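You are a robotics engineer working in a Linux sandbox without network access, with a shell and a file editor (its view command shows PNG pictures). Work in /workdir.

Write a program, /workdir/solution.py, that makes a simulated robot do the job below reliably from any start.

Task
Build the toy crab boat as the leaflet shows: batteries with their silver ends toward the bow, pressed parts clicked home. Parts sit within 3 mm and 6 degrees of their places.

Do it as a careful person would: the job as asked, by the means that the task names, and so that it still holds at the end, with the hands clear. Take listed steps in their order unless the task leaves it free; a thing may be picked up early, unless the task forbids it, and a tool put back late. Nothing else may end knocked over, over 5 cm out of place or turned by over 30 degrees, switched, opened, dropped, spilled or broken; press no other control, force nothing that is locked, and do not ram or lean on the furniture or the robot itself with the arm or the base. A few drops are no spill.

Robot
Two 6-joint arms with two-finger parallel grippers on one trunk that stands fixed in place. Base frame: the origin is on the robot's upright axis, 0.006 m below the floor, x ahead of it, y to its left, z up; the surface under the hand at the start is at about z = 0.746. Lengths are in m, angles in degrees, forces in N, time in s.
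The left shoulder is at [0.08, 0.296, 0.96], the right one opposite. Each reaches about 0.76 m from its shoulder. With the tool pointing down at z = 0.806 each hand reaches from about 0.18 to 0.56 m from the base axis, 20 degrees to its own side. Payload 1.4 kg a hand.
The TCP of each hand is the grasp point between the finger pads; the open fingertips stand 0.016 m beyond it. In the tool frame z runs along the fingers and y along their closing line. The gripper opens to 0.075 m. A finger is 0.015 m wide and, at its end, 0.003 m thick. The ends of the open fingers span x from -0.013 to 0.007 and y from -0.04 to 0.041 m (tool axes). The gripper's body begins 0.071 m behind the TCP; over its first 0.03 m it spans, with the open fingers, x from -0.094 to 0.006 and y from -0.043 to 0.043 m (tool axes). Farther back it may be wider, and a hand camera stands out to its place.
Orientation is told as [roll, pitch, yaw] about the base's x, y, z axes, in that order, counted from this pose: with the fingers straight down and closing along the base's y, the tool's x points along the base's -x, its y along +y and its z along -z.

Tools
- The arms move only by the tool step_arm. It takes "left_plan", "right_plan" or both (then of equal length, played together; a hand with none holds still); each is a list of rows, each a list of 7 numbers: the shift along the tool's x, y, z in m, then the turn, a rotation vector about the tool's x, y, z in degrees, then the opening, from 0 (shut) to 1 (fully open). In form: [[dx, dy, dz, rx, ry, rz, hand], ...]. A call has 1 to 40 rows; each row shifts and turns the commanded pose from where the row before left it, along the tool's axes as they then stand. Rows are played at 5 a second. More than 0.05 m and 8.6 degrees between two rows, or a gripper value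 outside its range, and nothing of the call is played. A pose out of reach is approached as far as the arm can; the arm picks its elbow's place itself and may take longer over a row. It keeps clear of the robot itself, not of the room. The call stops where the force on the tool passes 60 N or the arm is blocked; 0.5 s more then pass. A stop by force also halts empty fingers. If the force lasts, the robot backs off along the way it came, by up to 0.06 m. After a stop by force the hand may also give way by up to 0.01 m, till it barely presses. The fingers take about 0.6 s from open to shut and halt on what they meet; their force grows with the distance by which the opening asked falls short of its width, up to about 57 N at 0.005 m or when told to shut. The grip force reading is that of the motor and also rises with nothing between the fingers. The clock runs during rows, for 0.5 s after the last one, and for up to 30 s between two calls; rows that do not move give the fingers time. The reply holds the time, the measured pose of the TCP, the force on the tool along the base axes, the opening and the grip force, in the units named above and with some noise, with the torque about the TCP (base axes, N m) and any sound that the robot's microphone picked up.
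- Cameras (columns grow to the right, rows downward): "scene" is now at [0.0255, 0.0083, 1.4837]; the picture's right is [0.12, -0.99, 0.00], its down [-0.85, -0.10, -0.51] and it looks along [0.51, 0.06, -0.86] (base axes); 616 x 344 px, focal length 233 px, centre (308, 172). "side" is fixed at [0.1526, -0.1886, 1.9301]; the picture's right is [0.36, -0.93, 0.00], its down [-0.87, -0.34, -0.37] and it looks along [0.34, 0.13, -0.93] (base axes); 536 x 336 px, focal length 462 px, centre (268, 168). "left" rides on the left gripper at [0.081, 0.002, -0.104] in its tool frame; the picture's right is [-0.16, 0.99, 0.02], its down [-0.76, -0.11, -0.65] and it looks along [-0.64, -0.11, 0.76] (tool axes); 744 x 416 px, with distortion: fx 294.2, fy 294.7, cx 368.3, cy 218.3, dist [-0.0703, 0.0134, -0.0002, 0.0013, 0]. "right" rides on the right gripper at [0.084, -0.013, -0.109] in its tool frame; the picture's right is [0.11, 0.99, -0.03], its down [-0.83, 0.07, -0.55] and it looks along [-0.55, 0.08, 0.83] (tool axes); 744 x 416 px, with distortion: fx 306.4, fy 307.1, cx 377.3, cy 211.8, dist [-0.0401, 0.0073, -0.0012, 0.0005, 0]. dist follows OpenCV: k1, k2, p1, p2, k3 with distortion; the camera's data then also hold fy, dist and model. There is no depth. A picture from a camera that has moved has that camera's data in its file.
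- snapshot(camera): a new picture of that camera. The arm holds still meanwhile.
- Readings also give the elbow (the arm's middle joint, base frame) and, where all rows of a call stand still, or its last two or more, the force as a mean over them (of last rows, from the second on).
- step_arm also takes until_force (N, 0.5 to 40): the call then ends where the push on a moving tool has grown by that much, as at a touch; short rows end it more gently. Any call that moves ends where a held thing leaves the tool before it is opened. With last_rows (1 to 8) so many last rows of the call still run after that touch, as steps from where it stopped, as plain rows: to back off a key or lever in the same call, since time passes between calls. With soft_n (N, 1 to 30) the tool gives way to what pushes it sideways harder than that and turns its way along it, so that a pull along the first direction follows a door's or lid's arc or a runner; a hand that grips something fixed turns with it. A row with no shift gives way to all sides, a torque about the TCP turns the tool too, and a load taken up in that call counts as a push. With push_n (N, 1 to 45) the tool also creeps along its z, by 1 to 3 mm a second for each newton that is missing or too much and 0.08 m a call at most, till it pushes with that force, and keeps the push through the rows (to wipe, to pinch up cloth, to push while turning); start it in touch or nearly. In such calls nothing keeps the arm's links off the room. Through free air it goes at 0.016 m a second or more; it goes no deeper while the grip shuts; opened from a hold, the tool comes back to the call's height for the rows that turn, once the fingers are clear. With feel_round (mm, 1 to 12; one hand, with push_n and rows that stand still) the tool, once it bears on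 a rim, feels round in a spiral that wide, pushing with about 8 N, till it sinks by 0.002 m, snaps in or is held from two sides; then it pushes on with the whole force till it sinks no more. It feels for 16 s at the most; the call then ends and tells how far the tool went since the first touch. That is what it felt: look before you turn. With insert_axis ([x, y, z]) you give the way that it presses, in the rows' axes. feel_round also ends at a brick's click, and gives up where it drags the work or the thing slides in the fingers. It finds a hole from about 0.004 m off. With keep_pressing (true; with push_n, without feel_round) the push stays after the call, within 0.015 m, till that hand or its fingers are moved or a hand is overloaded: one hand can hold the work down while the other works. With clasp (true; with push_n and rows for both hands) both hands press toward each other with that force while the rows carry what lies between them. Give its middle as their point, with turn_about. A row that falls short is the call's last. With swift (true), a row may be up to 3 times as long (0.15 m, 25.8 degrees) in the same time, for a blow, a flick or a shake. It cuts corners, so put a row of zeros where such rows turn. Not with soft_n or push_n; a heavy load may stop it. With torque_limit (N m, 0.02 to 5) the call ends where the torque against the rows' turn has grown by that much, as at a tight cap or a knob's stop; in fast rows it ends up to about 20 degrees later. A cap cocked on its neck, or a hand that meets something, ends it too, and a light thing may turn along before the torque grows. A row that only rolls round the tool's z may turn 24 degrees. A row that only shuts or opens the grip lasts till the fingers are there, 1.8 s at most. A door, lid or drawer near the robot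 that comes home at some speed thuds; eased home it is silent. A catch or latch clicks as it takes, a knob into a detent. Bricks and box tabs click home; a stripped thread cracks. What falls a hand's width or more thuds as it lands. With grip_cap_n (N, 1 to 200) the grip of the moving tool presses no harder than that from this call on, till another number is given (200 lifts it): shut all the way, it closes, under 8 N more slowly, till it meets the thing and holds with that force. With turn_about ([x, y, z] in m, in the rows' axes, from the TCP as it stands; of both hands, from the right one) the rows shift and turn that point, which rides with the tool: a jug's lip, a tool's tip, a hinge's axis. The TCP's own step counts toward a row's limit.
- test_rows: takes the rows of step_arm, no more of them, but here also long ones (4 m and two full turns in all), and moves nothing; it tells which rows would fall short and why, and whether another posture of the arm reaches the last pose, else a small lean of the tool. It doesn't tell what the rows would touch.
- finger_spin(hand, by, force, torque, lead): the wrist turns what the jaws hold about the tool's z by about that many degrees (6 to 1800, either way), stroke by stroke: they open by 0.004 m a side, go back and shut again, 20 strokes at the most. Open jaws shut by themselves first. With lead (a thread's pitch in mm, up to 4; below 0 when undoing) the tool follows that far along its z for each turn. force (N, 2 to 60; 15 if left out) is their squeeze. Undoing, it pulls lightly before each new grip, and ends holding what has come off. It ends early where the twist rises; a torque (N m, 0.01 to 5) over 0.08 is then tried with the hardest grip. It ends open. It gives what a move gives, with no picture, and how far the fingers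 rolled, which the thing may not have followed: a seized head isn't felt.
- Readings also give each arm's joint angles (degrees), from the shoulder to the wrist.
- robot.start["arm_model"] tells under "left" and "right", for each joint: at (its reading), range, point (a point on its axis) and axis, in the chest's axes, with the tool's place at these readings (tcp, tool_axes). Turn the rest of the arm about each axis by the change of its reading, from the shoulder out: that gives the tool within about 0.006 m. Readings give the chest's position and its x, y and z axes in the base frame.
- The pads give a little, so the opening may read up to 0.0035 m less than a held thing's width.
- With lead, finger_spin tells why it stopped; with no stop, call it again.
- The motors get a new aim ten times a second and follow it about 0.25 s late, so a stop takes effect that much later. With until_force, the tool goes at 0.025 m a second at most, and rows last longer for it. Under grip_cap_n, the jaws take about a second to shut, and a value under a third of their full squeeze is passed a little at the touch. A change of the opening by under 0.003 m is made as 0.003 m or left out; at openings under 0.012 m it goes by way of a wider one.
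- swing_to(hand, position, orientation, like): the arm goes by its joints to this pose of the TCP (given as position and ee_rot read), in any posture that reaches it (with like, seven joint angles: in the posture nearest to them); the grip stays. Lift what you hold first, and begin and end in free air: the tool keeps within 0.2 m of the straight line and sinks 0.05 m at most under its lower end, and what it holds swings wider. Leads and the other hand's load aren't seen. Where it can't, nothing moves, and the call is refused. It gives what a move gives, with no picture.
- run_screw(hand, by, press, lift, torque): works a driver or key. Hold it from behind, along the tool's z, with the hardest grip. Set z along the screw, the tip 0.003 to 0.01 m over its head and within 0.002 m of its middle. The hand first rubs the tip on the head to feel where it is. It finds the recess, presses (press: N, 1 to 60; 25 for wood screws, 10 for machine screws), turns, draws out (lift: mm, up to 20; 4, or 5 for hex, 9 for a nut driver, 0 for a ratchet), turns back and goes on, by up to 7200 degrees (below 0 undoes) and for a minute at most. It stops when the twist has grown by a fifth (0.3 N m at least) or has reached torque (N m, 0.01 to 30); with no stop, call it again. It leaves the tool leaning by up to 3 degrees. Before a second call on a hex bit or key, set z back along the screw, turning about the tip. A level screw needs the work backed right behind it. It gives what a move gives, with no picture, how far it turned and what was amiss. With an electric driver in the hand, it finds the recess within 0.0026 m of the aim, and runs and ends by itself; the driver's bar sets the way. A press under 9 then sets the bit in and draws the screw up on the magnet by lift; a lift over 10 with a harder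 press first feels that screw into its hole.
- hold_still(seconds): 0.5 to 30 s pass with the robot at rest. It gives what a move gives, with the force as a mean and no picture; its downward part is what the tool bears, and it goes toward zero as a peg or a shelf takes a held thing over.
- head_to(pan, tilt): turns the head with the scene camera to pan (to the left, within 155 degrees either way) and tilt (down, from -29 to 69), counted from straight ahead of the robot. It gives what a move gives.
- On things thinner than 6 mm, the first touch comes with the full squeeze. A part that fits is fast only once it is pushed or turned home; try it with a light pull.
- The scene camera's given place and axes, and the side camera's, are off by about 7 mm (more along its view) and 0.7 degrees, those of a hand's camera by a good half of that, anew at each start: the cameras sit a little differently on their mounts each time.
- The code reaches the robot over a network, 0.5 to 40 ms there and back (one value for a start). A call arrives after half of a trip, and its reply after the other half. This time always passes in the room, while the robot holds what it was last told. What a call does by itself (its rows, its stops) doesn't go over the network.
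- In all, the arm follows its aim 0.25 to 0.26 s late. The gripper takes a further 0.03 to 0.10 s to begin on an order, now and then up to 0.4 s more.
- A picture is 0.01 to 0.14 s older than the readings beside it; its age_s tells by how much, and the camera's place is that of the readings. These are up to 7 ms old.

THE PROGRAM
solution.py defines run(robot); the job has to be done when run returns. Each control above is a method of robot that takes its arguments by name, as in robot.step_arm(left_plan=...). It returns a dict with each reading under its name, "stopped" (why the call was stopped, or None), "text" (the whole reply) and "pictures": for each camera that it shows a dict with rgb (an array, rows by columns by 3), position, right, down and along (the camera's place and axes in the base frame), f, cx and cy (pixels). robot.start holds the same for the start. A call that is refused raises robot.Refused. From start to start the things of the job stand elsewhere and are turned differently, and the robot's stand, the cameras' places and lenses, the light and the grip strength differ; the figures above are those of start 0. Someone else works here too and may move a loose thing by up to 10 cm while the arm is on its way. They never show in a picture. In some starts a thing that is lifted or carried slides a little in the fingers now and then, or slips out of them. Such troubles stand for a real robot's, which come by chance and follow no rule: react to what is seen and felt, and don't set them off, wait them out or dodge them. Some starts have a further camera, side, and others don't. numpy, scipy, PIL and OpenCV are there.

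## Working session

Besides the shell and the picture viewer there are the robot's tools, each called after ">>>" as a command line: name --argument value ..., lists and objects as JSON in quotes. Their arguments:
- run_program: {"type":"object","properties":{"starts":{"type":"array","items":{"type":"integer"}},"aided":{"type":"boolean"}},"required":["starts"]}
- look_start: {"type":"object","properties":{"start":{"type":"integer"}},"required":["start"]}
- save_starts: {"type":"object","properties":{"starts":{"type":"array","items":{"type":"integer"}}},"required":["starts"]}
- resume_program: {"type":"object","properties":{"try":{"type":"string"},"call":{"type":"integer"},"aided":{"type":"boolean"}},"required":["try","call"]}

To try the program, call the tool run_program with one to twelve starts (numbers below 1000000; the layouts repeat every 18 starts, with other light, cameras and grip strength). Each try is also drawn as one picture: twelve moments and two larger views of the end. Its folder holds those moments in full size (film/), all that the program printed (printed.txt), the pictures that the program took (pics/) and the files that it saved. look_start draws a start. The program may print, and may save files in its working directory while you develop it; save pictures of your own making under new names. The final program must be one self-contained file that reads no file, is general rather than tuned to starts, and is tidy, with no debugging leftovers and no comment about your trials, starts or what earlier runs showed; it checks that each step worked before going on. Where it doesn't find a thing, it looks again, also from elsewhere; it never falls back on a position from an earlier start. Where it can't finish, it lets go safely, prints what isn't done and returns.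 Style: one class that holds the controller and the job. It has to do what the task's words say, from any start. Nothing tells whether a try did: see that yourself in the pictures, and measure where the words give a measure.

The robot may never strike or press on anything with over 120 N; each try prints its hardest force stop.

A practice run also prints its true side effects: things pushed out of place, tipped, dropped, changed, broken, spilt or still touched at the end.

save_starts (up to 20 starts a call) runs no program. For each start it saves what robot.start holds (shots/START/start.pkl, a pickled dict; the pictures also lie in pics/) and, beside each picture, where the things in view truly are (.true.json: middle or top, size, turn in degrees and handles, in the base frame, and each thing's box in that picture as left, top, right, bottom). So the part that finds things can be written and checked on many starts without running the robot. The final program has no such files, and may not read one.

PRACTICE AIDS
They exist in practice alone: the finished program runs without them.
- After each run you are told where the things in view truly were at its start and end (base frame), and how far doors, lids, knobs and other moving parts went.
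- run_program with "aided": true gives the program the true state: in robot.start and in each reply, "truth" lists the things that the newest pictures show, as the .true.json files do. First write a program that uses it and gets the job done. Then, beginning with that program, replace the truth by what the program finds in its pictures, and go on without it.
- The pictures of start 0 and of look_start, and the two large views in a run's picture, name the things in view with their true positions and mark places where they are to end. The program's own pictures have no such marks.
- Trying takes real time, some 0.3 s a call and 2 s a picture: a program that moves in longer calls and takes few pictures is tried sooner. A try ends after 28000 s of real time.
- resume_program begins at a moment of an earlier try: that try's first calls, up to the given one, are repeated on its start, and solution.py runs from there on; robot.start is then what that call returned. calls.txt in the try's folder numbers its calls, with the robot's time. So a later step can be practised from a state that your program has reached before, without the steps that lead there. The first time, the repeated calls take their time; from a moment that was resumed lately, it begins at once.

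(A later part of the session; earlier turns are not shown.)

```bash
cd /workdir; cat src/62_look.py src/63_survey.py src/66_job.py
```

```text
    # ------------------------------------------------------------ looking

    def snapshot(self, arm):
        """A picture from an arm's camera, with the state of both arms."""
        view = new_view(self.robot.snapshot(camera=arm.hand)["pictures"][arm.hand])
        view.hand, view.arms = arm.hand, dict(zip(self.arms, copies(self.arms.values())))
        return view

    def look(self, arm):
        """A picture from an arm's camera, with the pose that the calibrated arm gives it."""
        view = self.snapshot(arm)
        frames = arm_frames(arm.root, self.posture(arm))
        view.pose = frames[6] @ arm.mount
        outward = np.r_[unit((frames[3] - frames[1])[:3, 3]) @ view.pose[:3, :3], 0, 0, 0] * reach_doubt(arm.joints)
        view.slack = np.diag(np.repeat([0.7, 0.002], 3) ** 2) + np.outer(outward, outward)
        view.robot = [body for one in self.arms.values() for body in self.bodies_of(one, one is arm)]
        view.white, view.odds = arm.white, arm.odds
        return view

    def park(self, arm):
        """Takes an arm out of the way; the other one goes first if it has to."""
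        for one in (arm, self.other(arm), arm):
            parked = mirrored(one.hand, PARKED)
            if not one.held and (abs(self.posture(one) - parked).max() < 6 or self.travel(one, parked)) and one is arm:
                return

    def others(self, *without):
        return [thing for thing in self.scene() if not among(thing, without)]

    def look_at(self, points, part, count, distance, views=()):
        """Adds so many pictures of the points to the views, from different sides; the part hides nothing."""
        views = list(views)
        arm = min((arm for arm in self.arms.values() if not arm.held), key=lambda arm: length(points.mean(0) - arm.root[:3, 3]))
        arm.asked = 0
        self.park(self.other(arm))
        for _ in range(count):
            plan = plan_view(arm, points, self.others(part), self.obstacles(arm), [view.pose[:3, 3] for view in views],
                             distance, self.rng)
            if plan.posture is not None and self.travel(arm, plan.posture):
                views.append(self.look(arm))
        return views

    def spots_round(self, part, middle, reach, spacing):
        """Places within reach of a point on which a part could lie."""
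        spots = grid(middle - reach, middle + reach, spacing).reshape(-1, 3)
        spots = spots[inside(self.top, spots) > 0]
        spots[:, 2], owners = ground_under(spots, self.others(part))
        return spots[np.array([thing.kind != "leaflet" for thing in self.others(part)] + [True])[owners]]

    def search(self, part, views, middle, reach):
        """Seeks a part within reach of a point, however it may lie."""
        scene, spots = self.others(part), self.spots_round(part, middle, reach, 12 if part.kind in BIG else 4)
        for view in views:
            index_colours(view, self.top, scene)
        found = []
        for rests, count, lean in ((part.rests[:2], 8, 0), (part.rests, 20, 10)):
            if not found or found[0].score < 0.52:
                found += filter(None, [find_thing(views, part, spots, scene, rests, self.rng, count, lean)])
        return max(found, key=lambda one: one.score, default=None)

    def inspect(self, part, place):
        """Takes two close looks at a place where a part may lie, and fits the part to them."""
        part.pose = place
        views = self.look_at(carry(place, surface_points(part.mesh, 24)[0]), part, 2, 120 + part.mesh.radius)
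        found = fitted(views, part, place, self.others(part), 4)
        if found.score < 0.55:
            rival = self.search(part, views, carry(place, part.mesh.middle), 14)
            found = rival if rival and rival.score > found.score + 0.08 else found
        mistakable = part.kind == "ballast" or carry(found.pose, part.mesh.corners)[:, 2].min() > 3
        part.pose, part.sure = found.pose, found.score > (0.45 if mistakable else 0.36)
        return views

    def locate(self, part):
        """Looks where a part should be, then round that place, and at last all over the table."""
        place, views = part.pose, []
        middle = self.named("hull").pose[:3, 3] + 100 * X if place is None else carry(place, part.mesh.middle)
        if place is not None:
            views = self.inspect(part, place)
        cells = grid((300, -600), (750, 650), 200).reshape(-1, 3)
        for cell, reach in [(middle, 50), (middle, 140)] + [(cell, 120) for cell in cells[length(cells - middle).argsort()]]:
            spots = self.spots_round(part, cell, reach, reach / 6) + 6 * Z
            if part.sure or len(spots) < 20:
                continue
            part.pose, views = place, views[-4:]
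            for _ in range(1 if reach < 100 else 3):
                unseen = ~view_ranks(views[-2:], spots, self.others(part), 2).any(0) if views else []
                views = self.look_at(spots[unseen] if np.sum(unseen) > 8 else spots, part, 1, 130 + reach / 2, views)
            found = self.search(part, views, cell, reach)
            views += self.inspect(part, found.pose) if found else []
        part.pose = part.pose if part.sure else place
        return part.sure

    def refit(self, part, views, spread, base=None, held=False):
        """Fits a part to new pictures, and with it the boat, which lies loose, by the base that the part goes on.

        A held part rides with the first view."""
        bodies, movers = [part], camera_movers(views) + [([part], spread)]
        if held:
            movers[0][0].append(part)
        if base:
            bodies.append(base)
            boat = [thing for thing in self.others(part) if thing.fitted]
            movers.append((boat, upright_spread(boat[0].pose, 2, 0.4, 0.5, 0.7)))
        focus = None if part.kind in BIG else carry(part.pose, part.mesh.middle * (1, 1, 0))
        raised = carry(part.pose, part.mesh.corners)[:, 2].min() > 3
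        reaches = (18, 10, 5, 3)[all(np.trace(view.slack) < 4 for view in views):]
        return fit_edges(views, self.scene() + [TABLE], bodies, movers, reaches, focus=focus, lights=LIGHTS[:4 if raised else 1])
    # ------------------------------------------------------------ the survey

    def survey(self):
        """Pictures of the table from many postures of both arms."""
        views, self.things, self.trunk.pose = [], [], np.eye(4)
        for arm in self.arms.values():
            self.swing(arm, mirrored(arm.hand, PARKED))
            self.set_fingers(arm, 0)
        for arm in self.arms.values():
            for posture in mirrored(arm.hand, SURVEY):
                self.play(arm, [posture] * 4)
                views.append(self.snapshot(arm))
            self.play(arm, [mirrored(arm.hand, PARKED)])
        return views

    def calibrate(self, views):
        """Finds the faults of both arms and the true poses of the pictures; gives the places of the marks in them."""
        own = [[view for view in views if view.hand == hand] for hand in self.arms]
        joints, aims = (np.array([[vars(view.arms[view.hand])[key] for view in some] for some in own]) for key in ("joints", "aim"))
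        mounts = [nudge(six_of(inverse(tool_pose(arm_root(hand), read)) @ [view.pose for view in some]).mean(0))
                  for hand, read, some in zip(self.arms, joints, own)]

        def predict(faults):
            return np.vstack([tool_pose(arm_root(hand) @ nudge(fault[4]), true_joints(read, lean_of(read, aim), fault))
                              @ mount @ nudge(fault[3])
                              for hand, fault, read, aim, mount in zip(self.arms, faults.reshape(2, -1, 6), joints, aims, mounts)])

        marks = [find_marks(view, mask) for some in own for mask in [finger_mask(some)] for view in some]
        faults, cameras, marks = bundle_adjust(track_marks(views, marks), predict)
        for arm, fault, mount in zip(self.arms.values(), faults, mounts):
            for state in [arm] + [view.arms[arm.hand] for view in views]:
                state.faults, state.root, state.mount = fault, arm_root(arm.hand) @ nudge(fault[4]), mount @ nudge(fault[3])
        for view, camera in zip(views, cameras):
            view.pose, view.slack = camera, np.diag(np.repeat([0.2, 0.0006], 3) ** 2)
            view.robot = [body for state in view.arms.values() for body in self.bodies_of(state, state.hand == view.hand)]
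        return marks

    def level_by(self, plane, views):
        """Counts all places from a plane."""
        back = inverse(plane)
        for one in views + [body for view in views for body in view.robot] + self.scene() + [self.trunk]:
            one.pose = back @ one.pose
        for arm in self.arms.values():
            arm.root = back @ arm.root

    def find_table(self, views, marks):
        """Finds the table's height, colour and outline, and the leaflet that stands on it."""
        plane = plane_pose(marks[(abs(marks - (520, -50, 750)) < (230, 520, 45)).all(1)], 0.04)
        self.level_by(plane, views)
        for arm in self.arms.values():
            own = [view for view in views if view.hand == arm.hand]
            arm.white = table_white(own)
            arm.odds = paint_odds(arm.white)
            for view in own:
                view.white, view.odds = arm.white, arm.odds
        self.top = find_table_top(views)
        self.things = list(filter(None, [find_leaflet(carry(inverse(plane), marks), self.rng)]))

    def find_big_things(self, views):
        """Finds the hull on its slipway, the deck and the rack, and by them the kit's size; tells whether it did."""
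        self.scale = 1.0
        for kinds, stretch in ((["hull on slipway", "hull", "slipway"], 0.06), (["deck"] * 2, 0.02), (["rack"] * 2, 1e-6)):
            thing, scene = new_thing(kinds[0], self.scale), self.scene()
            for view in views:
                index_colours(view, self.top, scene)
            spots = open_spots(views, self.top, scene, self.top.min(0), (800, self.top[:, 1].max()), 12)
            found = find_thing(views, thing, spots, scene, thing.rests[:1], self.rng, stretch=stretch)
            if not found:
                return thing.kind == "rack"
            self.scale *= found.grown
            self.things += [new_thing(kind, self.scale, found.pose) for kind in kinds[1:]]
        feet = [carry(thing.pose, oblong(160, 60, 0)) for thing in self.things if thing.kind in BIG]
        self.level_by(plane_pose(np.vstack(feet), 0.5), views)
        return True

    def find_parts(self, views):
        """Finds the small parts, first as they mostly lie and then in any way; those that don't show have no pose."""
        scene = self.scene()
        parts = [new_thing(kind, self.scale) for kind in DESIGNS for step in STEPS if step.kind == kind != "deck"]
        self.things += parts
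        for view in views:
            index_colours(view, self.top, scene)
        spots = open_spots(views, self.top, scene, self.top.min(0), (850, self.top[:, 1].max()), 4)
        for thorough, part in itertools.product((False, True), parts):
            rests = part.rests if thorough else part.rests[:DESIGNS[part.kind].usual]
            found = part.pose is None and find_thing(views, part, spots, self.scene(), rests, self.rng, 8 + 16 * thorough)
            if found and (thorough or found.score > 0.45):
                part.pose, part.sure = found.pose, found.score > 0.45
                for view in views:
                    covered = silhouette(view, [part])
                    view.code[covered], view.grain[covered] = 3 * len(SHADES), 0
                filled = np.vstack([surface_points(part.mesh, 600)[0] * (share, share, 1) for share in (1, 0.6, 0.2)])
                spots = spots[cKDTree(carry(part.pose, filled) * (1, 1, 0.3)).query(spots)[0] > 6]
        feet = [corners[corners[:, 2].argmin()] for part in parts if part.sure for corners in [carry(part.pose, part.mesh.corners)]]
        feet += [carry(thing.pose, oblong(160, 60, 0))[::2] for thing in self.things if thing.kind in BIG]
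        self.level_by(plane_pose(np.vstack(feet), 0.45), views)
    # ------------------------------------------------------------ choosing moves

    def named(self, kind):
        return next(thing for thing in self.things if thing.kind == kind)

    def goal_of(self, step):
        """Where a step's part sits in the boat."""
        base = self.named(step.base)
        place = base.pose if base.fitted else self.goal_of(next(one for one in STEPS if one.kind == step.base))
        return place @ pose(at=self.scale * step.at)

    def seat_of(self, part, step):
        """Of the poses that look like the goal, the one nearest to the part's."""
        seats = self.goal_of(step) @ lookalikes(part, 1)
        return seats[apart(seats, part.pose)[1].argmin()]

    def seated(self, part, step, loose=1):
        middle = pose(at=part.mesh.middle)
        far, turned = apart(part.pose @ middle, self.seat_of(part, step) @ middle)
        return far < 2.2 * loose and turned < 4 * loose

    def errand(self, part, step):
        """What the planning of a part's way to its seat needs."""
        part.grips = part.grips or grips_of(part, self.scale, self.arms["left"])
        return Record(part=part, goals=shift(z=step.drop) @ self.goal_of(step) @ lookalikes(part, 10), rise=step.entry + 25,
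                      obstacles=obstacles_of(self.others(part) + [self.trunk]))

    def plan_direct(self, errand, start, limit=np.inf):
        return best_move(self.arms.values(), errand.part, start, errand.goals, errand.rise, errand.obstacles, limit)

    def onward_costs(self, errand, stops):
        """About what it costs to go on to the seat from each stop."""
        costs = link_costs(self.arms.values(), errand.part, stops, errand.goals, errand.rise, errand.obstacles)
        return np.minimum(costs, 100 + length(stops[:, :2, 3] - (380, 0)) / 20)

    def plan_stop(self, errand, limit=np.inf):
        """A move to a free place on the table from which the part can go on, if it costs less than limit."""
        arms, part, obstacles = self.arms.values(), errand.part, errand.obstacles
        starts = part.pose @ lookalikes(part, 10)
        lying = angle(starts[:, None, 2, :3], part.rests[:, 2, :3]).min(0).argmin()
        stops = free_stops(part, part.rests[sorted({0, lying})], self.top, obstacles, self.rng, 200)
        toward, onward = link_costs(arms, part, stops, starts, LIFT, obstacles), self.onward_costs(errand, stops)
        if onward.min() < 100 < min((toward + onward).min(), limit):
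            onward = np.minimum(onward + 100, 100 + link_costs(arms, part, stops, stops[onward < 100], LIFT, obstacles))
        crowd = np.maximum(110 - obstacles[1].query(stops[:, :3, 3] + 90 * Z)[0], 0) / 20
        total, best, tried = toward + onward, None, 0
        for number in np.argsort(total + crowd):
            if tried >= (6 if limit < 100 else 30) or not total[number] < limit:
                break
            first, tried = best_move(arms, part, part.pose, stops[number] @ lookalikes(part, 10), LIFT, obstacles, limit), tried + 1
            if first:
                second = onward[number] < 100 and self.plan_direct(errand, first.goal, limit - first.cost)
                cost = first.cost + (second.cost if second else max(onward[number], 100))
                if cost < limit:
                    best, limit = first, cost
        return best

    def free_stop(self, errand, arm, start, grip):
        """A free place on the table where an arm can leave a part, lying as at start, that it holds by this grip."""
        part = errand.part
        middle = carry(start, part.mesh.middle)
        rest = shift(-middle[0], -middle[1], -carry(start, part.mesh.corners)[:, 2].min()) @ start
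        stops = free_stops(part, rest[None], self.top, errand.obstacles, self.rng, 1500)
        tools = stops @ grip
        cost = posture_cost(arm, np.array([tools, shift(z=LIFT) @ tools, tools @ shift(z=-BACK_OFF)])).max(0)
        cost[ball_room(errand.obstacles, shift(z=8) @ tools, hand_balls(arm, 60, True), 6) < 2] = np.inf
        kept = np.flatnonzero(np.isfinite(cost))[:150]
        return stops[kept[(cost[kept] + self.onward_costs(errand, stops[kept])).argmin()]] if len(kept) else None

    def plan_fetch(self, errand):
        """A move by a rough grip to a free place on the table."""
        move = cheapest(plan_snatch(arm, errand.part, errand.obstacles, self.rng) for arm in self.arms.values())
        if move:
            move.goal = self.free_stop(errand, move.arm, errand.part.pose, move.grip)
        return move if move and move.goal is not None else None

    # ------------------------------------------------------------ the job

    def advance(self, part, step, may_seat=True):
        """Makes the best next move with a part: to its seat, to a handier place, or a stroke; tells whether there was one."""
        errand, start = self.errand(part, step), part.pose
        move = direct = may_seat and self.plan_direct(errand, start)
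        if not direct or direct.cost > 18:
            move = self.plan_stop(errand, 1.15 * direct.cost if direct else np.inf) or direct or self.plan_fetch(errand)
        if not move:
            move = cheapest(plan_rake(arm, part, self.top, errand.obstacles, self.rng) for arm in self.arms.values())
            if move:
                self.rake(part, move)
            return bool(move)
        arm = move.arm
        if self.pick(part, move):
            self.seat(part, step, move) if move is direct else self.set_down(arm, move.goal)
        for _ in range(3):
            if self.holding(arm):
                stop = self.free_stop(errand, arm, start @ move.grip @ arm.grasp, inverse(arm.grasp))
                self.set_down(arm, start if stop is None else stop)
                part.sure = False
        if move.centre is None:
            part.sure = False
        else:
            far, turned = apart(part.grips.tools, move.hold)
            part.grips.costs += 1.5 * (far < 12) * (turned < 20)
        return not arm.held

    def fetch(self, part):
        """Brings a part to a handier place ahead of its turn."""
        step = next(step for step in STEPS if step.kind == part.kind)
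        return (part.sure or self.locate(part)) and self.advance(part, step, False) and (part.sure or self.locate(part))

    def loose_parts(self):
        return [thing for thing in self.scene() if thing.kind in HOLDS and thing.kind not in BIG and not thing.fitted]

    def make_room(self, part):
        """Takes away the nearest loose part that may be in the way of another; tells whether it did."""
        near = sorted(self.loose_parts(), key=lambda thing: apart(thing.pose, part.pose)[0])
        return any(self.fetch(thing) for thing in near if 0 < apart(thing.pose, part.pose)[0] < 130 + part.mesh.radius)

    def gather(self):
        """Fetches the parts that would lie out of reach behind the finished boat."""
        boat = [new_thing(step.kind, self.scale, self.goal_of(step)) for step in STEPS]
        keel = carry(self.named("hull").pose, np.outer(np.linspace(-180, 180, 19), X))
        for _ in range(3):
            for part in sorted(self.loose_parts(), key=lambda thing: -length(thing.pose[:3, 3] - keel[9])):
                shoulder = min((arm.root for arm in self.arms.values()), key=lambda root: apart(root, part.pose)[0])
                line = np.linspace(part.pose[:2, 3], shoulder[:2, 3], 30)[3:]
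                if length(line[:, None] - keel[:, :2]).min() < 90:
                    part.grips = part.grips or grips_of(part, self.scale, self.arms["left"])
                    obstacles = obstacles_of(self.others(part) + boat)
                    if not best_move(self.arms.values(), part, part.pose, part.pose[None], LIFT, obstacles, 24):
                        self.fetch(part)

    def fit_part(self, part, step):
        """Does one step of the leaflet; whatever goes wrong, it looks and goes on from what it sees."""
        tamped = stuck = 0
        for _ in range(16):
            if stuck == 3 or any(arm.held for arm in self.arms.values()) or not (part.sure or self.locate(part)):
                break
            if self.seated(part, step) and (part.clicked or not len(step.press) or tamped == 3):
                break
            if self.seated(part, step, 2.5) and not part.clicked and len(step.press) and tamped < 3:
                self.tamp(part, step)
                tamped += 1
            elif not self.advance(part, step):
                if stuck:
                    self.make_room(part)
                part.sure, stuck = False, stuck + 1
        part.fitted = part.pose is not None and self.seated(part, step)
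        return part.fitted

    def explore(self):
        """Calibrates the arms and finds the kit; tells whether the hull and the deck were found."""
        for _ in range(3):
            views = self.survey()
            self.find_table(views, self.calibrate(views))
            if self.find_big_things(views):
                self.find_parts(views)
                return True
        return False

    def assemble(self, steps):
        """Does the steps one after the other; gives those that are left undone."""
        for number, step in enumerate(steps):
            if step.kind == "deck":
                self.gather()
            spare = [thing for thing in self.things if thing.kind == step.kind and not thing.fitted]
            if not self.fit_part(max(spare, key=lambda thing: thing.sure), step):
                return steps[number:]
        return []

    def build(self):
        """Does the whole job and leaves the hands clear of it."""
        undone = self.assemble(STEPS) if self.explore() else STEPS
        for arm in self.arms.values():
            if self.holding(arm):
                self.slide(arm, shift(z=-2 * LIFT) @ self.tool(arm), until_force=15)
                self.let_go(arm, arm.width + 16)
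            self.park(arm)
        print("Not fitted: " + ", ".join(step.kind for step in undone) if undone else "The boat is built.")


def run(robot):
    BoatBuilder(robot).build()
```

```bash
cd /workdir; cat dev/m_base.py dev/m_q.py; cat dev/sm dev/lg dev/pl; cat build.py; ls runs | tail -20
```

```text
import pickle,time,os,glob,sys,functools,copy
np.set_printoptions(precision=1,suppress=True,linewidth=200);cv2.setNumThreads(1)
START=int(os.getcwd().split('start')[-1].split('_')[0]);T0=time.time();OUT=open('log.txt','w');DEV=Record(n=0,b=None,k=0,depth=0,pics=0,steps=17,truth={})
def P(*x): print('%4d %4.0f %4.0f'%(DEV.n,DEV.b.reply['t'] if DEV.b else 0,time.time()-T0)+' '*DEV.depth,*x,file=OUT,flush=True)
class Spy:
    def __init__(s,r): s.r=r;s.start=r.start;s.Refused=r.Refused
    def __getattr__(s,k):
        def f(**kw):
            try: r=getattr(s.r,k)(**kw)
            except s.r.Refused as e: DEV.n+=1;P('REFUSED',k,e);raise
            DEV.n+=1
            if k=='snapshot':
                DEV.pics+=1;DEV.truth=r.get('truth') or []
            else:
                for l in r['text'].split('\n'):
                    if l and not l.startswith(('t:','left_','right_','chest','head pan','stops so far')) and 'joints allow' not in l: P('!',l[:200])
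            return r
        return f
def crop(v,at,size,n,lines):
    a=np.array(at)-v.pose[:3,3];d=length(a);a=a/d;r=unit(np.cross(a,Z));W=pose(np.stack([r,np.cross(a,r),a],1),v.pose[:3,3]);f=n*d/size
    y,x=np.mgrid[:n,:n];uv=to_pixels(v,carry(inverse(v.pose)@W,np.stack([(x-n/2)/f,(y-n/2)/f,1+0*x],-1))).astype(np.float32)
    im=(255*(cv2.remap(v.rgb,uv,None,cv2.INTER_CUBIC)/255)**.8).astype(np.uint8)
    for l in lines:
        if l.view is v:
            p=carry(inverse(W)@l.body.pose,l.edges.points)
            for q,w in zip(p[:,:2]/p[:,2:]*f+n/2,l.fit):
                if abs(q).max()<3000: cv2.circle(im,(int(q[0]*16),int(q[1]*16)),10,(255,0,255) if w<.25 else (0,255,255) if l.body is lines[0].body else (0,255,0),-1,cv2.LINE_AA,4)
    return im
def where(p): return '%s up%s hd%.0f'%(p.pose[:3,3],p.pose[2,:3],heading(p.pose[:3,0])) if p.pose is not None else None
def mv(p,m): return '%s c%.0f w%.0f%s op%s tilt %.0f>%.0f to%s'%(m.arm.hand,m.cost,m.width,' S'*(m.centre is None),np.array(m.openings),angle((p.pose@m.grip)[:3,2],-Z),angle((m.goal@m.grip)[:3,2],-Z),m.goal[:3,3])
def hook(name,before=None,after=None):
    if not hasattr(BoatBuilder,name): return
    f=getattr(BoatBuilder,name)
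    def g(s,*a,**k):
        c=before and before(s,*a,**k);DEV.depth+=1;r=f(s,*a,**k);DEV.depth-=1
        if after: after(s,r,c,*a,**k)
        return r
    setattr(BoatBuilder,name,g)
def save(s,*a):
    d={k:v for k,v in vars(s).items() if k not in('robot','reply','views')};keep=[(a,a.odds) for a in s.arms.values()]
    for a,_ in keep: a.odds=None
    pickle.dump(d,open('ck%d.pkl'%DEV.n,'wb'))
    for a,o in keep: a.odds=o
def slim(v): return Record(**{k:x for k,x in vars(v).items() if k not in('odds','code','grain','arms')})
def refit0(s,part,views,spread,base=None,held=False,**k):
    DEV.k+=1
    os.path.exists('fit%d.pkl'%DEV.n) or pickle.dump(Record(scale=s.scale,things=[(t.kind,t.pose,t is part,t is base,t.fitted) for t in s.scene() if t.kind!='leaflet'],views=[slim(v) for v in views],spread=spread,held=held),open('fit%d.pkl'%DEV.n,'wb'));return part.pose,[v.pose for v in views],base and base.pose
def refit1(s,r,c,part,views,spread,base=None,held=False,**k):
    m=carry(part.pose,part.mesh.middle*(1,1,.3));P('refit',(100*np.array(r.scores)).astype(int),r.counts.astype(int),'mv',m-carry(c[0],part.mesh.middle*(1,1,.3)),'%.1f'%apart(c[0],part.pose)[1],'c',*[carry(v.pose@inverse(p),m)-m for v,p in zip(views+[base],c[1]+[c[2]])] if base else '')
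    os.path.exists('fit%d.jpg'%DEV.n) or cv2.imwrite('fit%d.jpg'%DEV.n,np.hstack([crop(v,m,min(2*part.mesh.radius+40,110 if part.kind!='deck' else 400),330,r.lines) for v in views])[...,::-1])
hook('refit',refit0,refit1)
PL=open('plays.txt','w')
hook('play',lambda s,a,*x,**k:(a.joints,a.aim,sys._getframe(2).f_code.co_name),lambda s,r,c,a,*x,**k:print(DEV.n,c[2],a.hand,*np.r_[c[0],c[1],a.joints,a.aim,a.force,a.opening].round(3),file=PL,flush=True))
hook('fit_part',lambda s,p,st:(save(s),P('=====',st.kind)),lambda s,r,c,p,st:P('=====',st.kind,bool(r)))
hook('gather',lambda s:(save(s),P('===== gather')),lambda s,r,c:P('===== gather',True))
hook('pick',lambda s,p,m:(save(s),P('pick',p.kind,where(p),mv(p,m))),lambda s,r,c,p,m:P('picked',r,'op %.1f'%m.arm.opening,m.arm.squeeze))
hook('rake',lambda s,p,m:(save(s),P('RAKE',p.kind,m.arm.hand,'c%.0f'%m.cost,m.stroke[:2].round(),where(p))))
hook('tamp',lambda s,p,st:(save(s),P('tamp')))
hook('approach',None,lambda s,r,c,p,m,side:r is None and P('noappr'))
hook('fits_in',None,lambda s,r,c,*a:r or P('NOFIT'))
hook('see_grasp',lambda s,a,*x:(a.grasp,DEV.k),lambda s,r,c,a,*x:(not r or DEV.k-c[1]>1 or apart(c[0],a.grasp)[0]>3) and P('slid',r,DEV.k-c[1],np.array(apart(c[0],a.grasp))))
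hook('holding',lambda s,a:a.held,lambda s,r,c,a:c and not r and P('LOST'))
hook('settle',lambda s,*a,**k:DEV.n,lambda s,r,c,*a,**k:(r>1.4 or DEV.n-c>5) and P('settle',DEV.n-c,'%.1f'%r))
hook('travel',None,lambda s,r,c,a,g:r or P('NO WAY',a.hand,s.posture(a),g))
hook('locate',None,lambda s,r,c,p:P('locate',r,where(p)))
hook('search',None,lambda s,r,c,p,v,m,re:P('search',re,len(v),r and '%.2f'%r.score))
def mis(s,p,st): return six_of(inverse(s.seat_of(p,st))@p.pose)*[1,1,1,57,57,57]
hook('check_seat',None,lambda s,r,c,p,st,v:P('misfit',mis(s,p,st),'' if p.sure else 'unsure'))
def off(s,a): return six_of(inverse(DEV.seat)@s.tool(a)@a.grasp)*[1,1,1,57,57,57]
hook('insert',lambda s,a,st,seat:setattr(DEV,'seat',seat),lambda s,r,c,a,st,seat:P('inserted',r,off(s,a),'entry %.1f'%(st.entry*s.scale)))
DEV.z=[]
hook('push',None,lambda s,r,c,a,pt,f,*x:DEV.z.append(round(-f[-1][2])))
hook('press_home',lambda s,*a:DEV.z.clear(),lambda s,r,c,a,*x:P('pressed',r,np.array(DEV.z[-2:-1]),'op %.1f'%a.opening))
class U(pickle.Unpickler):
    def find_class(s,m,n): return Record if n=='BoatBuilder' else super().find_class(m,n)
def quick(b):
    R=U(open(glob.glob(f'/workdir/runs/01[234]_start{START}')[0]+'/b.pkl','rb')).load();b.scale,b.top,b.trunk=R.scale,R.top,R.trunk
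    b.things=[t if t.kind=='leaflet' else Record(**{**vars(new_thing(t.kind,b.scale,t.pose)),'sure':t.sure}) for t in R.things]
    for h,a in b.arms.items():
        r=R.arms[h];a.root,a.faults,a.mount,a.white=r.root,r.faults,r.mount,r.white;b.swing(a,mirrored(h,PARKED));a.asked=0;a.odds=paint_odds(a.white)
def begin(robot,resume=None):
    if robot.start['t']>0: robot.start['pictures']=pickle.load(open('/workdir/shots/0/start.pkl','rb'))['pictures']
    b=DEV.b=BoatBuilder(Spy(robot))
    if robot.start['t']>0:
        d,DEV.n,DEV.steps=[l for l in open('/workdir/dev/resume') if '_start%d '%START in l][-1].split();DEV.n=int(DEV.n);vars(b).update(pickle.load(open(f'/workdir/runs/{d}/ck{DEV.n}.pkl','rb')))
        for a in b.arms.values(): a.odds=paint_odds(a.white)
    else: quick(b)
    return b
def run(robot):
    b=begin(robot);done=sum(bool(t.fitted) for t in b.things if t.kind not in('hull','leaflet'))
    left=b.assemble(STEPS[done:done+int(DEV.steps)]);P('LEFT',len(left))
    for a in b.arms.values(): b.park(a)
NSTEP=17

PR={'ballast':(0,0,15.3),'rudder':(-5,0,42),'creel':(0,0,26.7),'drum':(0,0,8.7),'hatch':(0,0,18.9),'ring':(12.5,0,10.2),'mast':(0,0,133),'wheelhouse':(-26.4,0,41.8),'roof':(0,0,10.2),'red light':(0,0,16.5),'green light':(0,0,16.5),'stack':(0,8.4,35)}
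for st in STEPS:
    if st.kind in PR and st.kind not in('mast','ring','creel','ballast','rudder'): st.press=np.array([PR[st.kind]]);st.test=True
def tamp1(s,p,st,f=BoatBuilder.tamp):
    if not(hasattr(st,'test') and (hasattr(p,'once') or st.kind in('rudder','green light'))): f(s,p,st)
    p.once=1
BoatBuilder.tamp=tamp1
#!/usr/bin/env python3
# sm RUN... : one line per step
import sys,re,glob
for run in sys.argv[1:]:
  for d in sorted(glob.glob('/workdir/runs/'+(run if '_' in run else run+'_*'))):
    print('##',d[14:]);cur=''
    for l in open(d+'/log.txt'):
        if not re.match(r' *\d+ +\d+ +\d+ ',l): continue
        n,t,rt,r=l.split(None,3);r=re.sub(r' +',' ',r.strip()).replace('[ ','[').replace('. ',' ').replace(' ]',']');w=r.split()
        if w[0]=='=====':
            if w[-1] in('True','False'): print(cur,'' if w[-1]=='True' else 'FAILED');cur=''
            else: cur and print(cur);cur=f'{n} '+' '.join(w[1:])+':'
        elif w[0]=='pick': m=re.search(r'(left|right) (c\d+ w\d+)',r);cur+=f' <{n}{m[1][0].upper()} {m[2]}>'
        elif w[0]=='picked': cur+=' nopick' if w[1]=='False' else ''
        elif w[0]=='inserted': cur+=' in' if w[1]=='True' else ' x'
        elif w[0]=='pressed': cur+=' P'+w[1][0]+r[r.index('['):r.index(']')+1]
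        elif w[0]=='misfit': cur+=' m'+r[7:]
        elif w[0]=='locate': cur+=' loc'+w[1][0]
        elif w[0]=='search': cur+=' s'+w[1]
        elif w[0]=='!': cur+=' !'+re.sub(r'stopped in row \d+ |heard: ','',r[2:])[:38]
        elif w[0] not in('refit','settle'): cur+=f' {n}:'+r[:60]
    print(cur,'end',n,t,rt)
#!/bin/bash
# lg RUN [from] [to]
awk -v a=${2:-0} -v b=${3:-99999} '$1+0>=a && $1+0<=b {$2="";$3="";print}' $(ls -d /workdir/runs/*$1 | tail -1)/log.txt | sed -E 's/ +/ /g; s/\[ /[/g; s/\. /  /g; s/ +/ /g; s/ ?\.?\]/]/g' | cut -c1-200
#!/usr/bin/env python3
# pl RUN from to : joint moves and leads of each play
import sys,glob,numpy as np
np.set_printoptions(precision=2,suppress=True,linewidth=200)
f=lambda v,p=2:' '.join(('%.*f'%(p,x)).replace('0.','.') if abs(x)>.015 else '_' for x in v)
for l in open(glob.glob('/workdir/runs/*'+sys.argv[1])[-1]+'/plays.txt'):
    w=l.split();v=np.array(w[3:27],float).reshape(4,6)
    if int(sys.argv[2])<=int(w[0])<=int(sys.argv[3]): print(w[0],w[1][:4],w[2][0],'ask',f(v[3]-v[0],1),'|mv',f(v[2]-v[0]),'|left',f(v[3]-v[2],1))
import glob,sys
# python3 build.py [dev_main.py] : dev/lib.py always; solution.py = lib (+ dev main)
src='\n\n'.join(open(f).read().rstrip('\n')+'\n' for f in sorted(glob.glob('/workdir/src/*.py'))).replace('\n\n\n    # ---','\n\n    # ---')
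open('/workdir/dev/lib.py','w').write(src)
if len(sys.argv)>1:
    extra='' if sys.argv[1]=='final' else '\n\n'+'\n'.join(open(f).read() for f in sys.argv[1:])
    open('/workdir/solution.py','w').write(src+extra)
017_start0
018_start10
019_start14
020_start14
020_start16
021_start16
022_start14
022_start16
023_start14
024_start14
025_start11
025_start14
025_start17
026_start11
027_start11
028_start14
029_start17
030_start14
031_start14
032_start14
```

```bash
cd /workdir; grep -n "def true_joints" -B22 -A16 src/20_camera.py; cat dev/sub.py; cat src/35_shapes.py
```

```text
44-    block = np.zeros((len(flat) // 256 + 1, 256, 2), np.float32)
45-    block.reshape(-1, 2)[:len(flat)] = flat
46-    out = cv2.remap(image, block, None, cv2.INTER_LINEAR, borderMode=cv2.BORDER_REPLICATE)
47-    return out.reshape((-1,) + image.shape[2:])[:len(flat)].reshape(pixels.shape[:-1] + image.shape[2:])
48-
49-
50-# ---------------------------------------------------------------- calibration
51-
52-# The faults of an arm's readings, six numbers a row: the joints' offsets, their sag for each N m,
53-# their play, the camera's misplacement on its bracket, and the arm's on the trunk.
54-FAULT_MEAN = np.array([[0, 0, 0, 0, 0, 0], [0, .05, .03, .42, .95, .3], [-.18, -.07, -.045, -.08, -.045, -.08],
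55-                       [0, 0, 0, 0, 0, 0], [0, 0, 0, 0, 0, 0]])
56-FAULT_SPREAD = np.array([[1.2, 1.2, .8, .8, 2.2, 2], [.01, .025, .04, .12, .3, .1], [.04, .03, .03, .03, .03, .03],
57-                         [2.5, 2.5, 5, .008, .008, .008], [1.5, 1.5, 1.5, .002, .002, .002]])
58-WRIST_PLAY = np.array([0, 0, 0, .07, .11, 0])
59-
60-
61-def lean_of(joints, aim):
62-    """To which side, from -1 to 1, the motors pull on their joints."""
63-    return np.tanh((aim - joints) / 0.3)
64-
65-
66:def true_joints(joints, lean, faults):
67-    """Where the links stand when the motors read joints and lag their aim to the side given by lean."""
68-    torque = gravity_torque(arm_frames(np.eye(4), joints))
69-    return joints + faults[0] + faults[1] * torque + faults[2] * lean + WRIST_PLAY * np.tanh(torque / .03)
70-
71-
72-def finger_mask(views):
73-    """Leaves out what is dark in nearly all pictures of one hand's camera."""
74-    dark = np.percentile([view.rgb.max(2) for view in views], 80, axis=0) < 110
75-    return 1 - cv2.dilate(dark.astype(np.uint8), np.ones((13, 13)))
76-
77-
78-def find_marks(view, mask):
79-    """Distinct spots of a picture: their rays and descriptors."""
80-    sift = cv2.SIFT_create(1200, contrastThreshold=0.02, enable_precise_upscale=True)
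81-    spots, words = sift.detectAndCompute(view.rgb, mask)
82-    if len(spots) < 20:
def sub(f,*pairs):
    f='/workdir/'+f;s=open(f).read()
    for a,b in zip(pairs[::2],pairs[1::2]):
        if isinstance(a,tuple):
            i=s.index(a[0]);j=s.index(a[1],i+1) if a[1] else len(s);s=s[:i]+b+s[j:]
        else:
            assert a in s,(f,a);s=s.replace(a,b)
    open(f,'w').write(s)
# ---------------------------------------------------------------- the kit, at its nominal size

# Every shape has x toward the bow and z up, as it sits in the finished boat.
STATIONS = np.array([-180, -140, -100, -60, -20, 20, 50, 80, 110, 135, 155, 170, 180])
BEAM = np.array([46.0, 53.0, 55.5, 57.7, 57.6, 57.2, 54.8, 50.9, 43.2, 34.0, 23.3, 12.3, 2.3])


def waterline(z, breadth=1, inset=0, stern=-180, stem=180):
    x = stern + (STATIONS + 180) * (stem - stern) / 360
    port = np.stack(np.broadcast_arrays(x, np.maximum(BEAM * breadth - inset, 0.3), z), 1)
    return np.vstack([port * (1, -1, 1), port[::-1]])


def hull_shape():
    floor, rim, stern, inside, wall = 25.5, 69.4, -180.1, -175.8, 3.9
    shell = [waterline(20, 0.632, 0, stern, 138), waterline(35.6, 0.885, 0, stern, 156.0),
             waterline(rim, 1.004, 0, stern, 179.6), waterline(rim, 1, wall, inside, 177.3),
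             waterline(40, 9 / 10, wall, inside, 158), waterline(floor, 2 / 3, wall, inside, 140)]
    wide, slot, tall, bed, thick, kerb, high = 10.2, 7.4, 36.6, 29.1, 2.8, 2.6, 30.4
    saddle = [(0, floor), (wide, floor), (wide, tall), (slot, tall), (slot, bed), (0, bed)]
    post, pin, span, plate, contact, tab = 5.4, 2.7, 17.0, 26.8, 9.2, 40.6
    cells = (-66.2, -6.1)
    return [loft(shell, ["oxide", "blue", "wood", "wood", "wood"]),
            fence("black", -122.2, 36.5, 30.4, kerb, floor, high), fence("wood", 58.0, 60.2, 30.2, kerb, floor, high),
            *[slab("black", saddle, -thick, thick, shift(x + end) @ turn(Z, a) @ ALONG_Y, (9, floor + 1))
              for x in cells for end in (-span, span) for a in (90, -90)],
            *[block("steel", x + end, 0, 3 / 2, contact, floor, tab) for x in cells for end in (-plate, plate)],
            *[solid for x in (-165.4, 145.1) for solid in (rod("wood", post, floor, rim, shift(x)),
                                                           peg("wood", x, 0, pin, rim, 77, 1))],
            peg("brass", -190.5, 0, 2.8, 40, 59.2, 1), block("brass", -188, 0, 16, 13.6, 35.7, 40.4)]


def slipway_shape():
    return [block("slipway", -17.7, 0, 344.9, 129.4, 0, 8.2), block("slipway", -177.8, 0, 12.1, 66.3, 8, 22.0),
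            *[block("steel", -10.0, y, 23.7, 26.3, 0, 3.8) for y in (-78.6, 77.6)]]


def deck_shape():
    top, wall = 4.2, 2.8
    rail = np.interp(STATIONS, (-180, -20, 50, 110, 155, 180), (11.3, 11.3, 12.3, 16.0, 19.5, 21.9))
    tray = [waterline(0), waterline(top), waterline(rail), waterline(rail, 1, wall, wall - 180, 176),
            waterline(top, 1, wall, wall - 180, 176), waterline(top, 1, wall + 1, wall - 179, 173)]
    long, wide, frame, high = 35.3, 45.2, 2.2, 9.6
    foot, head, tall, notch, out, thick = 10.7, 7.8, 24.0, 17.1, 21.0, 2.3
    cheek = [(0, top), (foot, top), (head, tall), (4.1, tall), (2.7, notch), (0, notch)]
    return [loft(tray, ["brown", "white", "brown", "white", "wood"]),
            *[fence("black", x, long, wide, frame, top, high) for x in (-136.3, -96.2)],
            fence("white", -54.1, 32.3, 38.4, 3.2, top, 11.0),
            *[slab("black", cheek, -thick, thick, shift(-13.1, y) @ turn(Z, a) @ ALONG_Y, (6, top + 4))
              for y in (-out, out) for a in (0, 180)],
            block("wood", 46.1, 0, 49.4, 43.2, top, 17.3), peg("brown", 94.1, 0, 2.9, top, 16.2, 1),
            rod("brown", 6.4, top, 19.3, shift(124.2)),
            *[rod("brown", 3.2, 1, top + 1 / 20, shift(x)) for x in (-165.3, 145.1)]]


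def rack_shape():
    top, out = 6.2, 25.1
    post = shift(78.7, -24.6)
    return [block("wood", 0, 0, 200, 90, 0, top), rod("wood", 2.4, top, 15.7, shift(75.2, 25.1)),
            rod("wood", 5.4, top, 32.6, post), rod("wood", 3.3, top, 50, post),
            *[solid for x in (-82.3, -48.3) for y in (-out, out) for solid in (
                block("wood", x, y, 6, 15, top, 9), *[block("wood", x, y + d, 6, 3, top, 17.9) for d in (-9, 9)])],
            *[block("wood", x, 0, 3.8, 36.1, top, 9.2) for x in (-2.4, 20.4)]]


def ballast_shape():
    return [block("lead", 0, 0, 53.6, 23.6, 0, 15.3)]


def motor_shape():
    wide, tall, radius, axle = 23.7, 17.4, 3.1, shift(z=9) @ ALONG_X
    return [cushion("steel", -3.5, 20.4, wide, tall, radius), cushion("red", 11.3, 9.4, wide, tall, radius),
            rod("steel", 1, -22, -14, axle), rod("brass", 2.8, -25.9, -20.2, axle)]


def battery_shape():
    radius, end = 6.8, 24.2
    return [lathe(["cell", "steel"], [(radius, -end), (radius, 9.3), (radius, end)], ALONG_X)]


def rudder_shape():
    radius, bore, foot, thick, aft, crown, fore = 6.7, 3.0, 18.3, 1.8, -35.8, 40.1, -9.0
    blade = [(-30.8, 0), (fore, 0), (fore, 20), (-6, 20), (-6, crown), (-16.0, crown), (aft, 22.0), (aft, 4.1)]
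    return [lathe("oxide", [(radius, foot), (radius, 42), (bore, 42), (bore, foot)], hollow=True),
            slab("oxide", blade, -thick, thick, ALONG_Y)]


def creel_shape():
    base, half, spring, top, end, hoop, band = 4, 15.0, 10.5, 26.7, 19.2, 6.0, 1.2
    arch = [(half * np.cos(a), spring + (top - spring) * np.sin(a)) for a in np.linspace(0, np.pi, 11)]
    ribs = np.array([hoop - band, hoop + band, end - 2 * band, end - 1 / 10, end])
    rings = [[(x, z, y) for x, z in [(half, base), *arch, (-half, base)]] for y in np.r_[-ribs[::-1], ribs]]
    return [block("brown", 0, 0, 28.9, 38.9, 0, base), loft(rings, ["net", "black"] * 4 + ["net"], ALONG_Y)]


def drum_shape():
    flange, inner, outer = 10.7, 14.5, 17.8
    return [rod("rope", 8.7, -inner, inner, ALONG_Y), rod("brass", 2.4, -26, 26, ALONG_Y),
            rod("brass", flange, inner, outer, ALONG_Y), rod("brass", flange, -outer, -inner, ALONG_Y)]


def hatch_shape():
    under, top = 5.7, 8.3
    return [block("green", 0, 0, 25, 31, 0, under), block("green", 0, 0, 34.1, 40.0, under, top),
            rod("brass", 5.8, top, 18.9)]


def mast_shape():
    foot = 7.9
    return [lathe("spar", [(foot, 0), (foot, 14.9), (3.7, 18), (2.7, 125)]),
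            rod("spar", 1.8, -26, 26, shift(z=97.4) @ ALONG_Y),
            lathe("white", [(2, 124), (4.2, 127), (4.1, 130), (2, 133)], facets=12)]


def ring_shape():
    a = np.arange(12) * np.pi / 6
    radius, half = 12.5, 5.1
    return [lathe([(["orange"] * 3 + ["white"] * 3) * 4],
                  np.c_[radius + 5.0 * np.cos(a), half + half * np.sin(a)], hollow=True)]


def wheelhouse_shape():
    long, wide, sill, lintel = 56.2, 50.2, 24.6, 35.3
    return [fence(["white", "white", "shade", "white"], 0, long, wide, 3.3, 0, 41.8),
            *[block("glass", long / 2, y, 1, 10.7, sill, lintel) for y in (-14.5, 0, 14.5)],
            *[block("glass", 13.5, y, 18.3, 1, sill, lintel) for y in (-wide / 2, wide / 2)],
            *[block("brown", -13.0, y, 15.5, 1, 3.5, 34.5) for y in (-wide / 2, wide / 2)]]


def roof_shape():
    under, top = 6.5, 10.2
    return [block("red", 0, 0, 49, 43, 0, under), block("red", 0, 0, 65.5, 55.5, under, top),
            rod("wood", 5.7, top, 22.2, shift(-16.1)),
            *[peg("brass", 20.1, y, 2.1, top, 18.5, 1 / 2) for y in (-18.0, 18.0)]]


def light_shape(paint):
    radius, glass, base = 6.6, 6.3, 3.9
    return [rod("black", radius, 0, base), lathe(paint, [(glass, base), (glass, 13.6), (2.8, 16.5)])]


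def stack_shape():
    radius, bore, top = 10.7, 6.2, 35.0
    return [lathe(["yellow", "black", "black", "black", "yellow"],
                  [(radius, 0), (radius, 26.3), (radius, top), (bore, top), (bore, 0)], hollow=True)]


def twofold(axis, height=0):
    return shift(z=height) @ turn(axis, [0, 180]) @ shift(z=-height)


def design(solids, twins=np.eye(4)[None], axis=None, usual=1):
    """A kind of thing: its shape, the turns that leave it looking the same, the axis of a round one,
    and in how many ways it usually lies."""
    return Record(solids=solids, twins=twins, axis=axis, usual=usual)


DESIGNS = {
    "hull on slipway": design(hull_shape() + slipway_shape()),
    "hull": design(hull_shape()),
    "slipway": design(slipway_shape()),
    "deck": design(deck_shape()),
    "rack": design(rack_shape()),
    "roof": design(roof_shape()),
    "wheelhouse": design(wheelhouse_shape()),
    "creel": design(creel_shape(), twofold(Z)),
    "hatch": design(hatch_shape(), twofold(Z)),
    "ballast": design(ballast_shape(), pairs(twofold(X, 7.8), twofold(Z))),
    "battery": design(battery_shape(), axis=X),
    "ring": design(ring_shape(), twofold(X, 5), Z),
    "rudder": design(rudder_shape(), usual=3),
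    "stack": design(stack_shape(), axis=Z),
    "drum": design(drum_shape(), twofold(Z), Y),
    "motor": design(motor_shape(), twofold(X, 9)),
    "mast": design(mast_shape(), twofold(Z), usual=2),
    "red light": design(light_shape("red lamp"), axis=Z, usual=2),
    "green light": design(light_shape("green lamp"), axis=Z, usual=2),
}


def new_thing(kind, scale, place=None):
    made = DESIGNS[kind]
    twins = pose(made.twins[:, :3, :3], scale * made.twins[:, :3, 3])
    thing = Record(kind=kind, mesh=mesh_of(made.solids, scale), twins=twins, axis=made.axis, pose=place,
                   sure=place is not None, fitted=kind == "hull", clicked=False, grips=None)
    thing.rests = resting_poses(thing)
    return thing


def lookalikes(thing, step):
    """All turns that leave a thing looking the same, for a round one in steps of so many degrees."""
    return thing.twins if thing.axis is None else pairs(thing.twins, turn(thing.axis, np.arange(0, 360, step)))


def resting_poses(thing):
    """The ways in which a thing can lie on a level top, with its middle over the origin; the upright way first."""
    corners = thing.mesh.corners
    a, b, c = corners[thing.mesh.faces.T]
    volumes = dot(a, np.cross(b, c))
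    centre = volumes @ (a + b + c) / 4 / volumes.sum()
    planes = ConvexHull(corners - centre).equations
    feet = -planes[:, :3] * planes[:, 3:]
    steady = -planes[(feet @ planes[:, :3].T + planes[:, 3]).max(1) < 1e-6, :3]
    ups, turns = [Z], lookalikes(thing, 10)[:, :3, :3]
    for way in (Y, -Y, X, -X, -Z):
        up = steady[(steady @ way).argmax()]
        if angle(up, way) < 25 and angle((turns @ up)[:, None], np.array(ups)).min() > 35:
            ups.append(up)
    rests = np.array([pose(Rotation.align_vectors([Z], [up])[0].as_matrix()) for up in ups])
    middles = carry(rests, thing.mesh.middle)
    return shift(-middles[:, 0], -middles[:, 1], -carry(rests, corners)[..., 2].min(1)) @ rests
```

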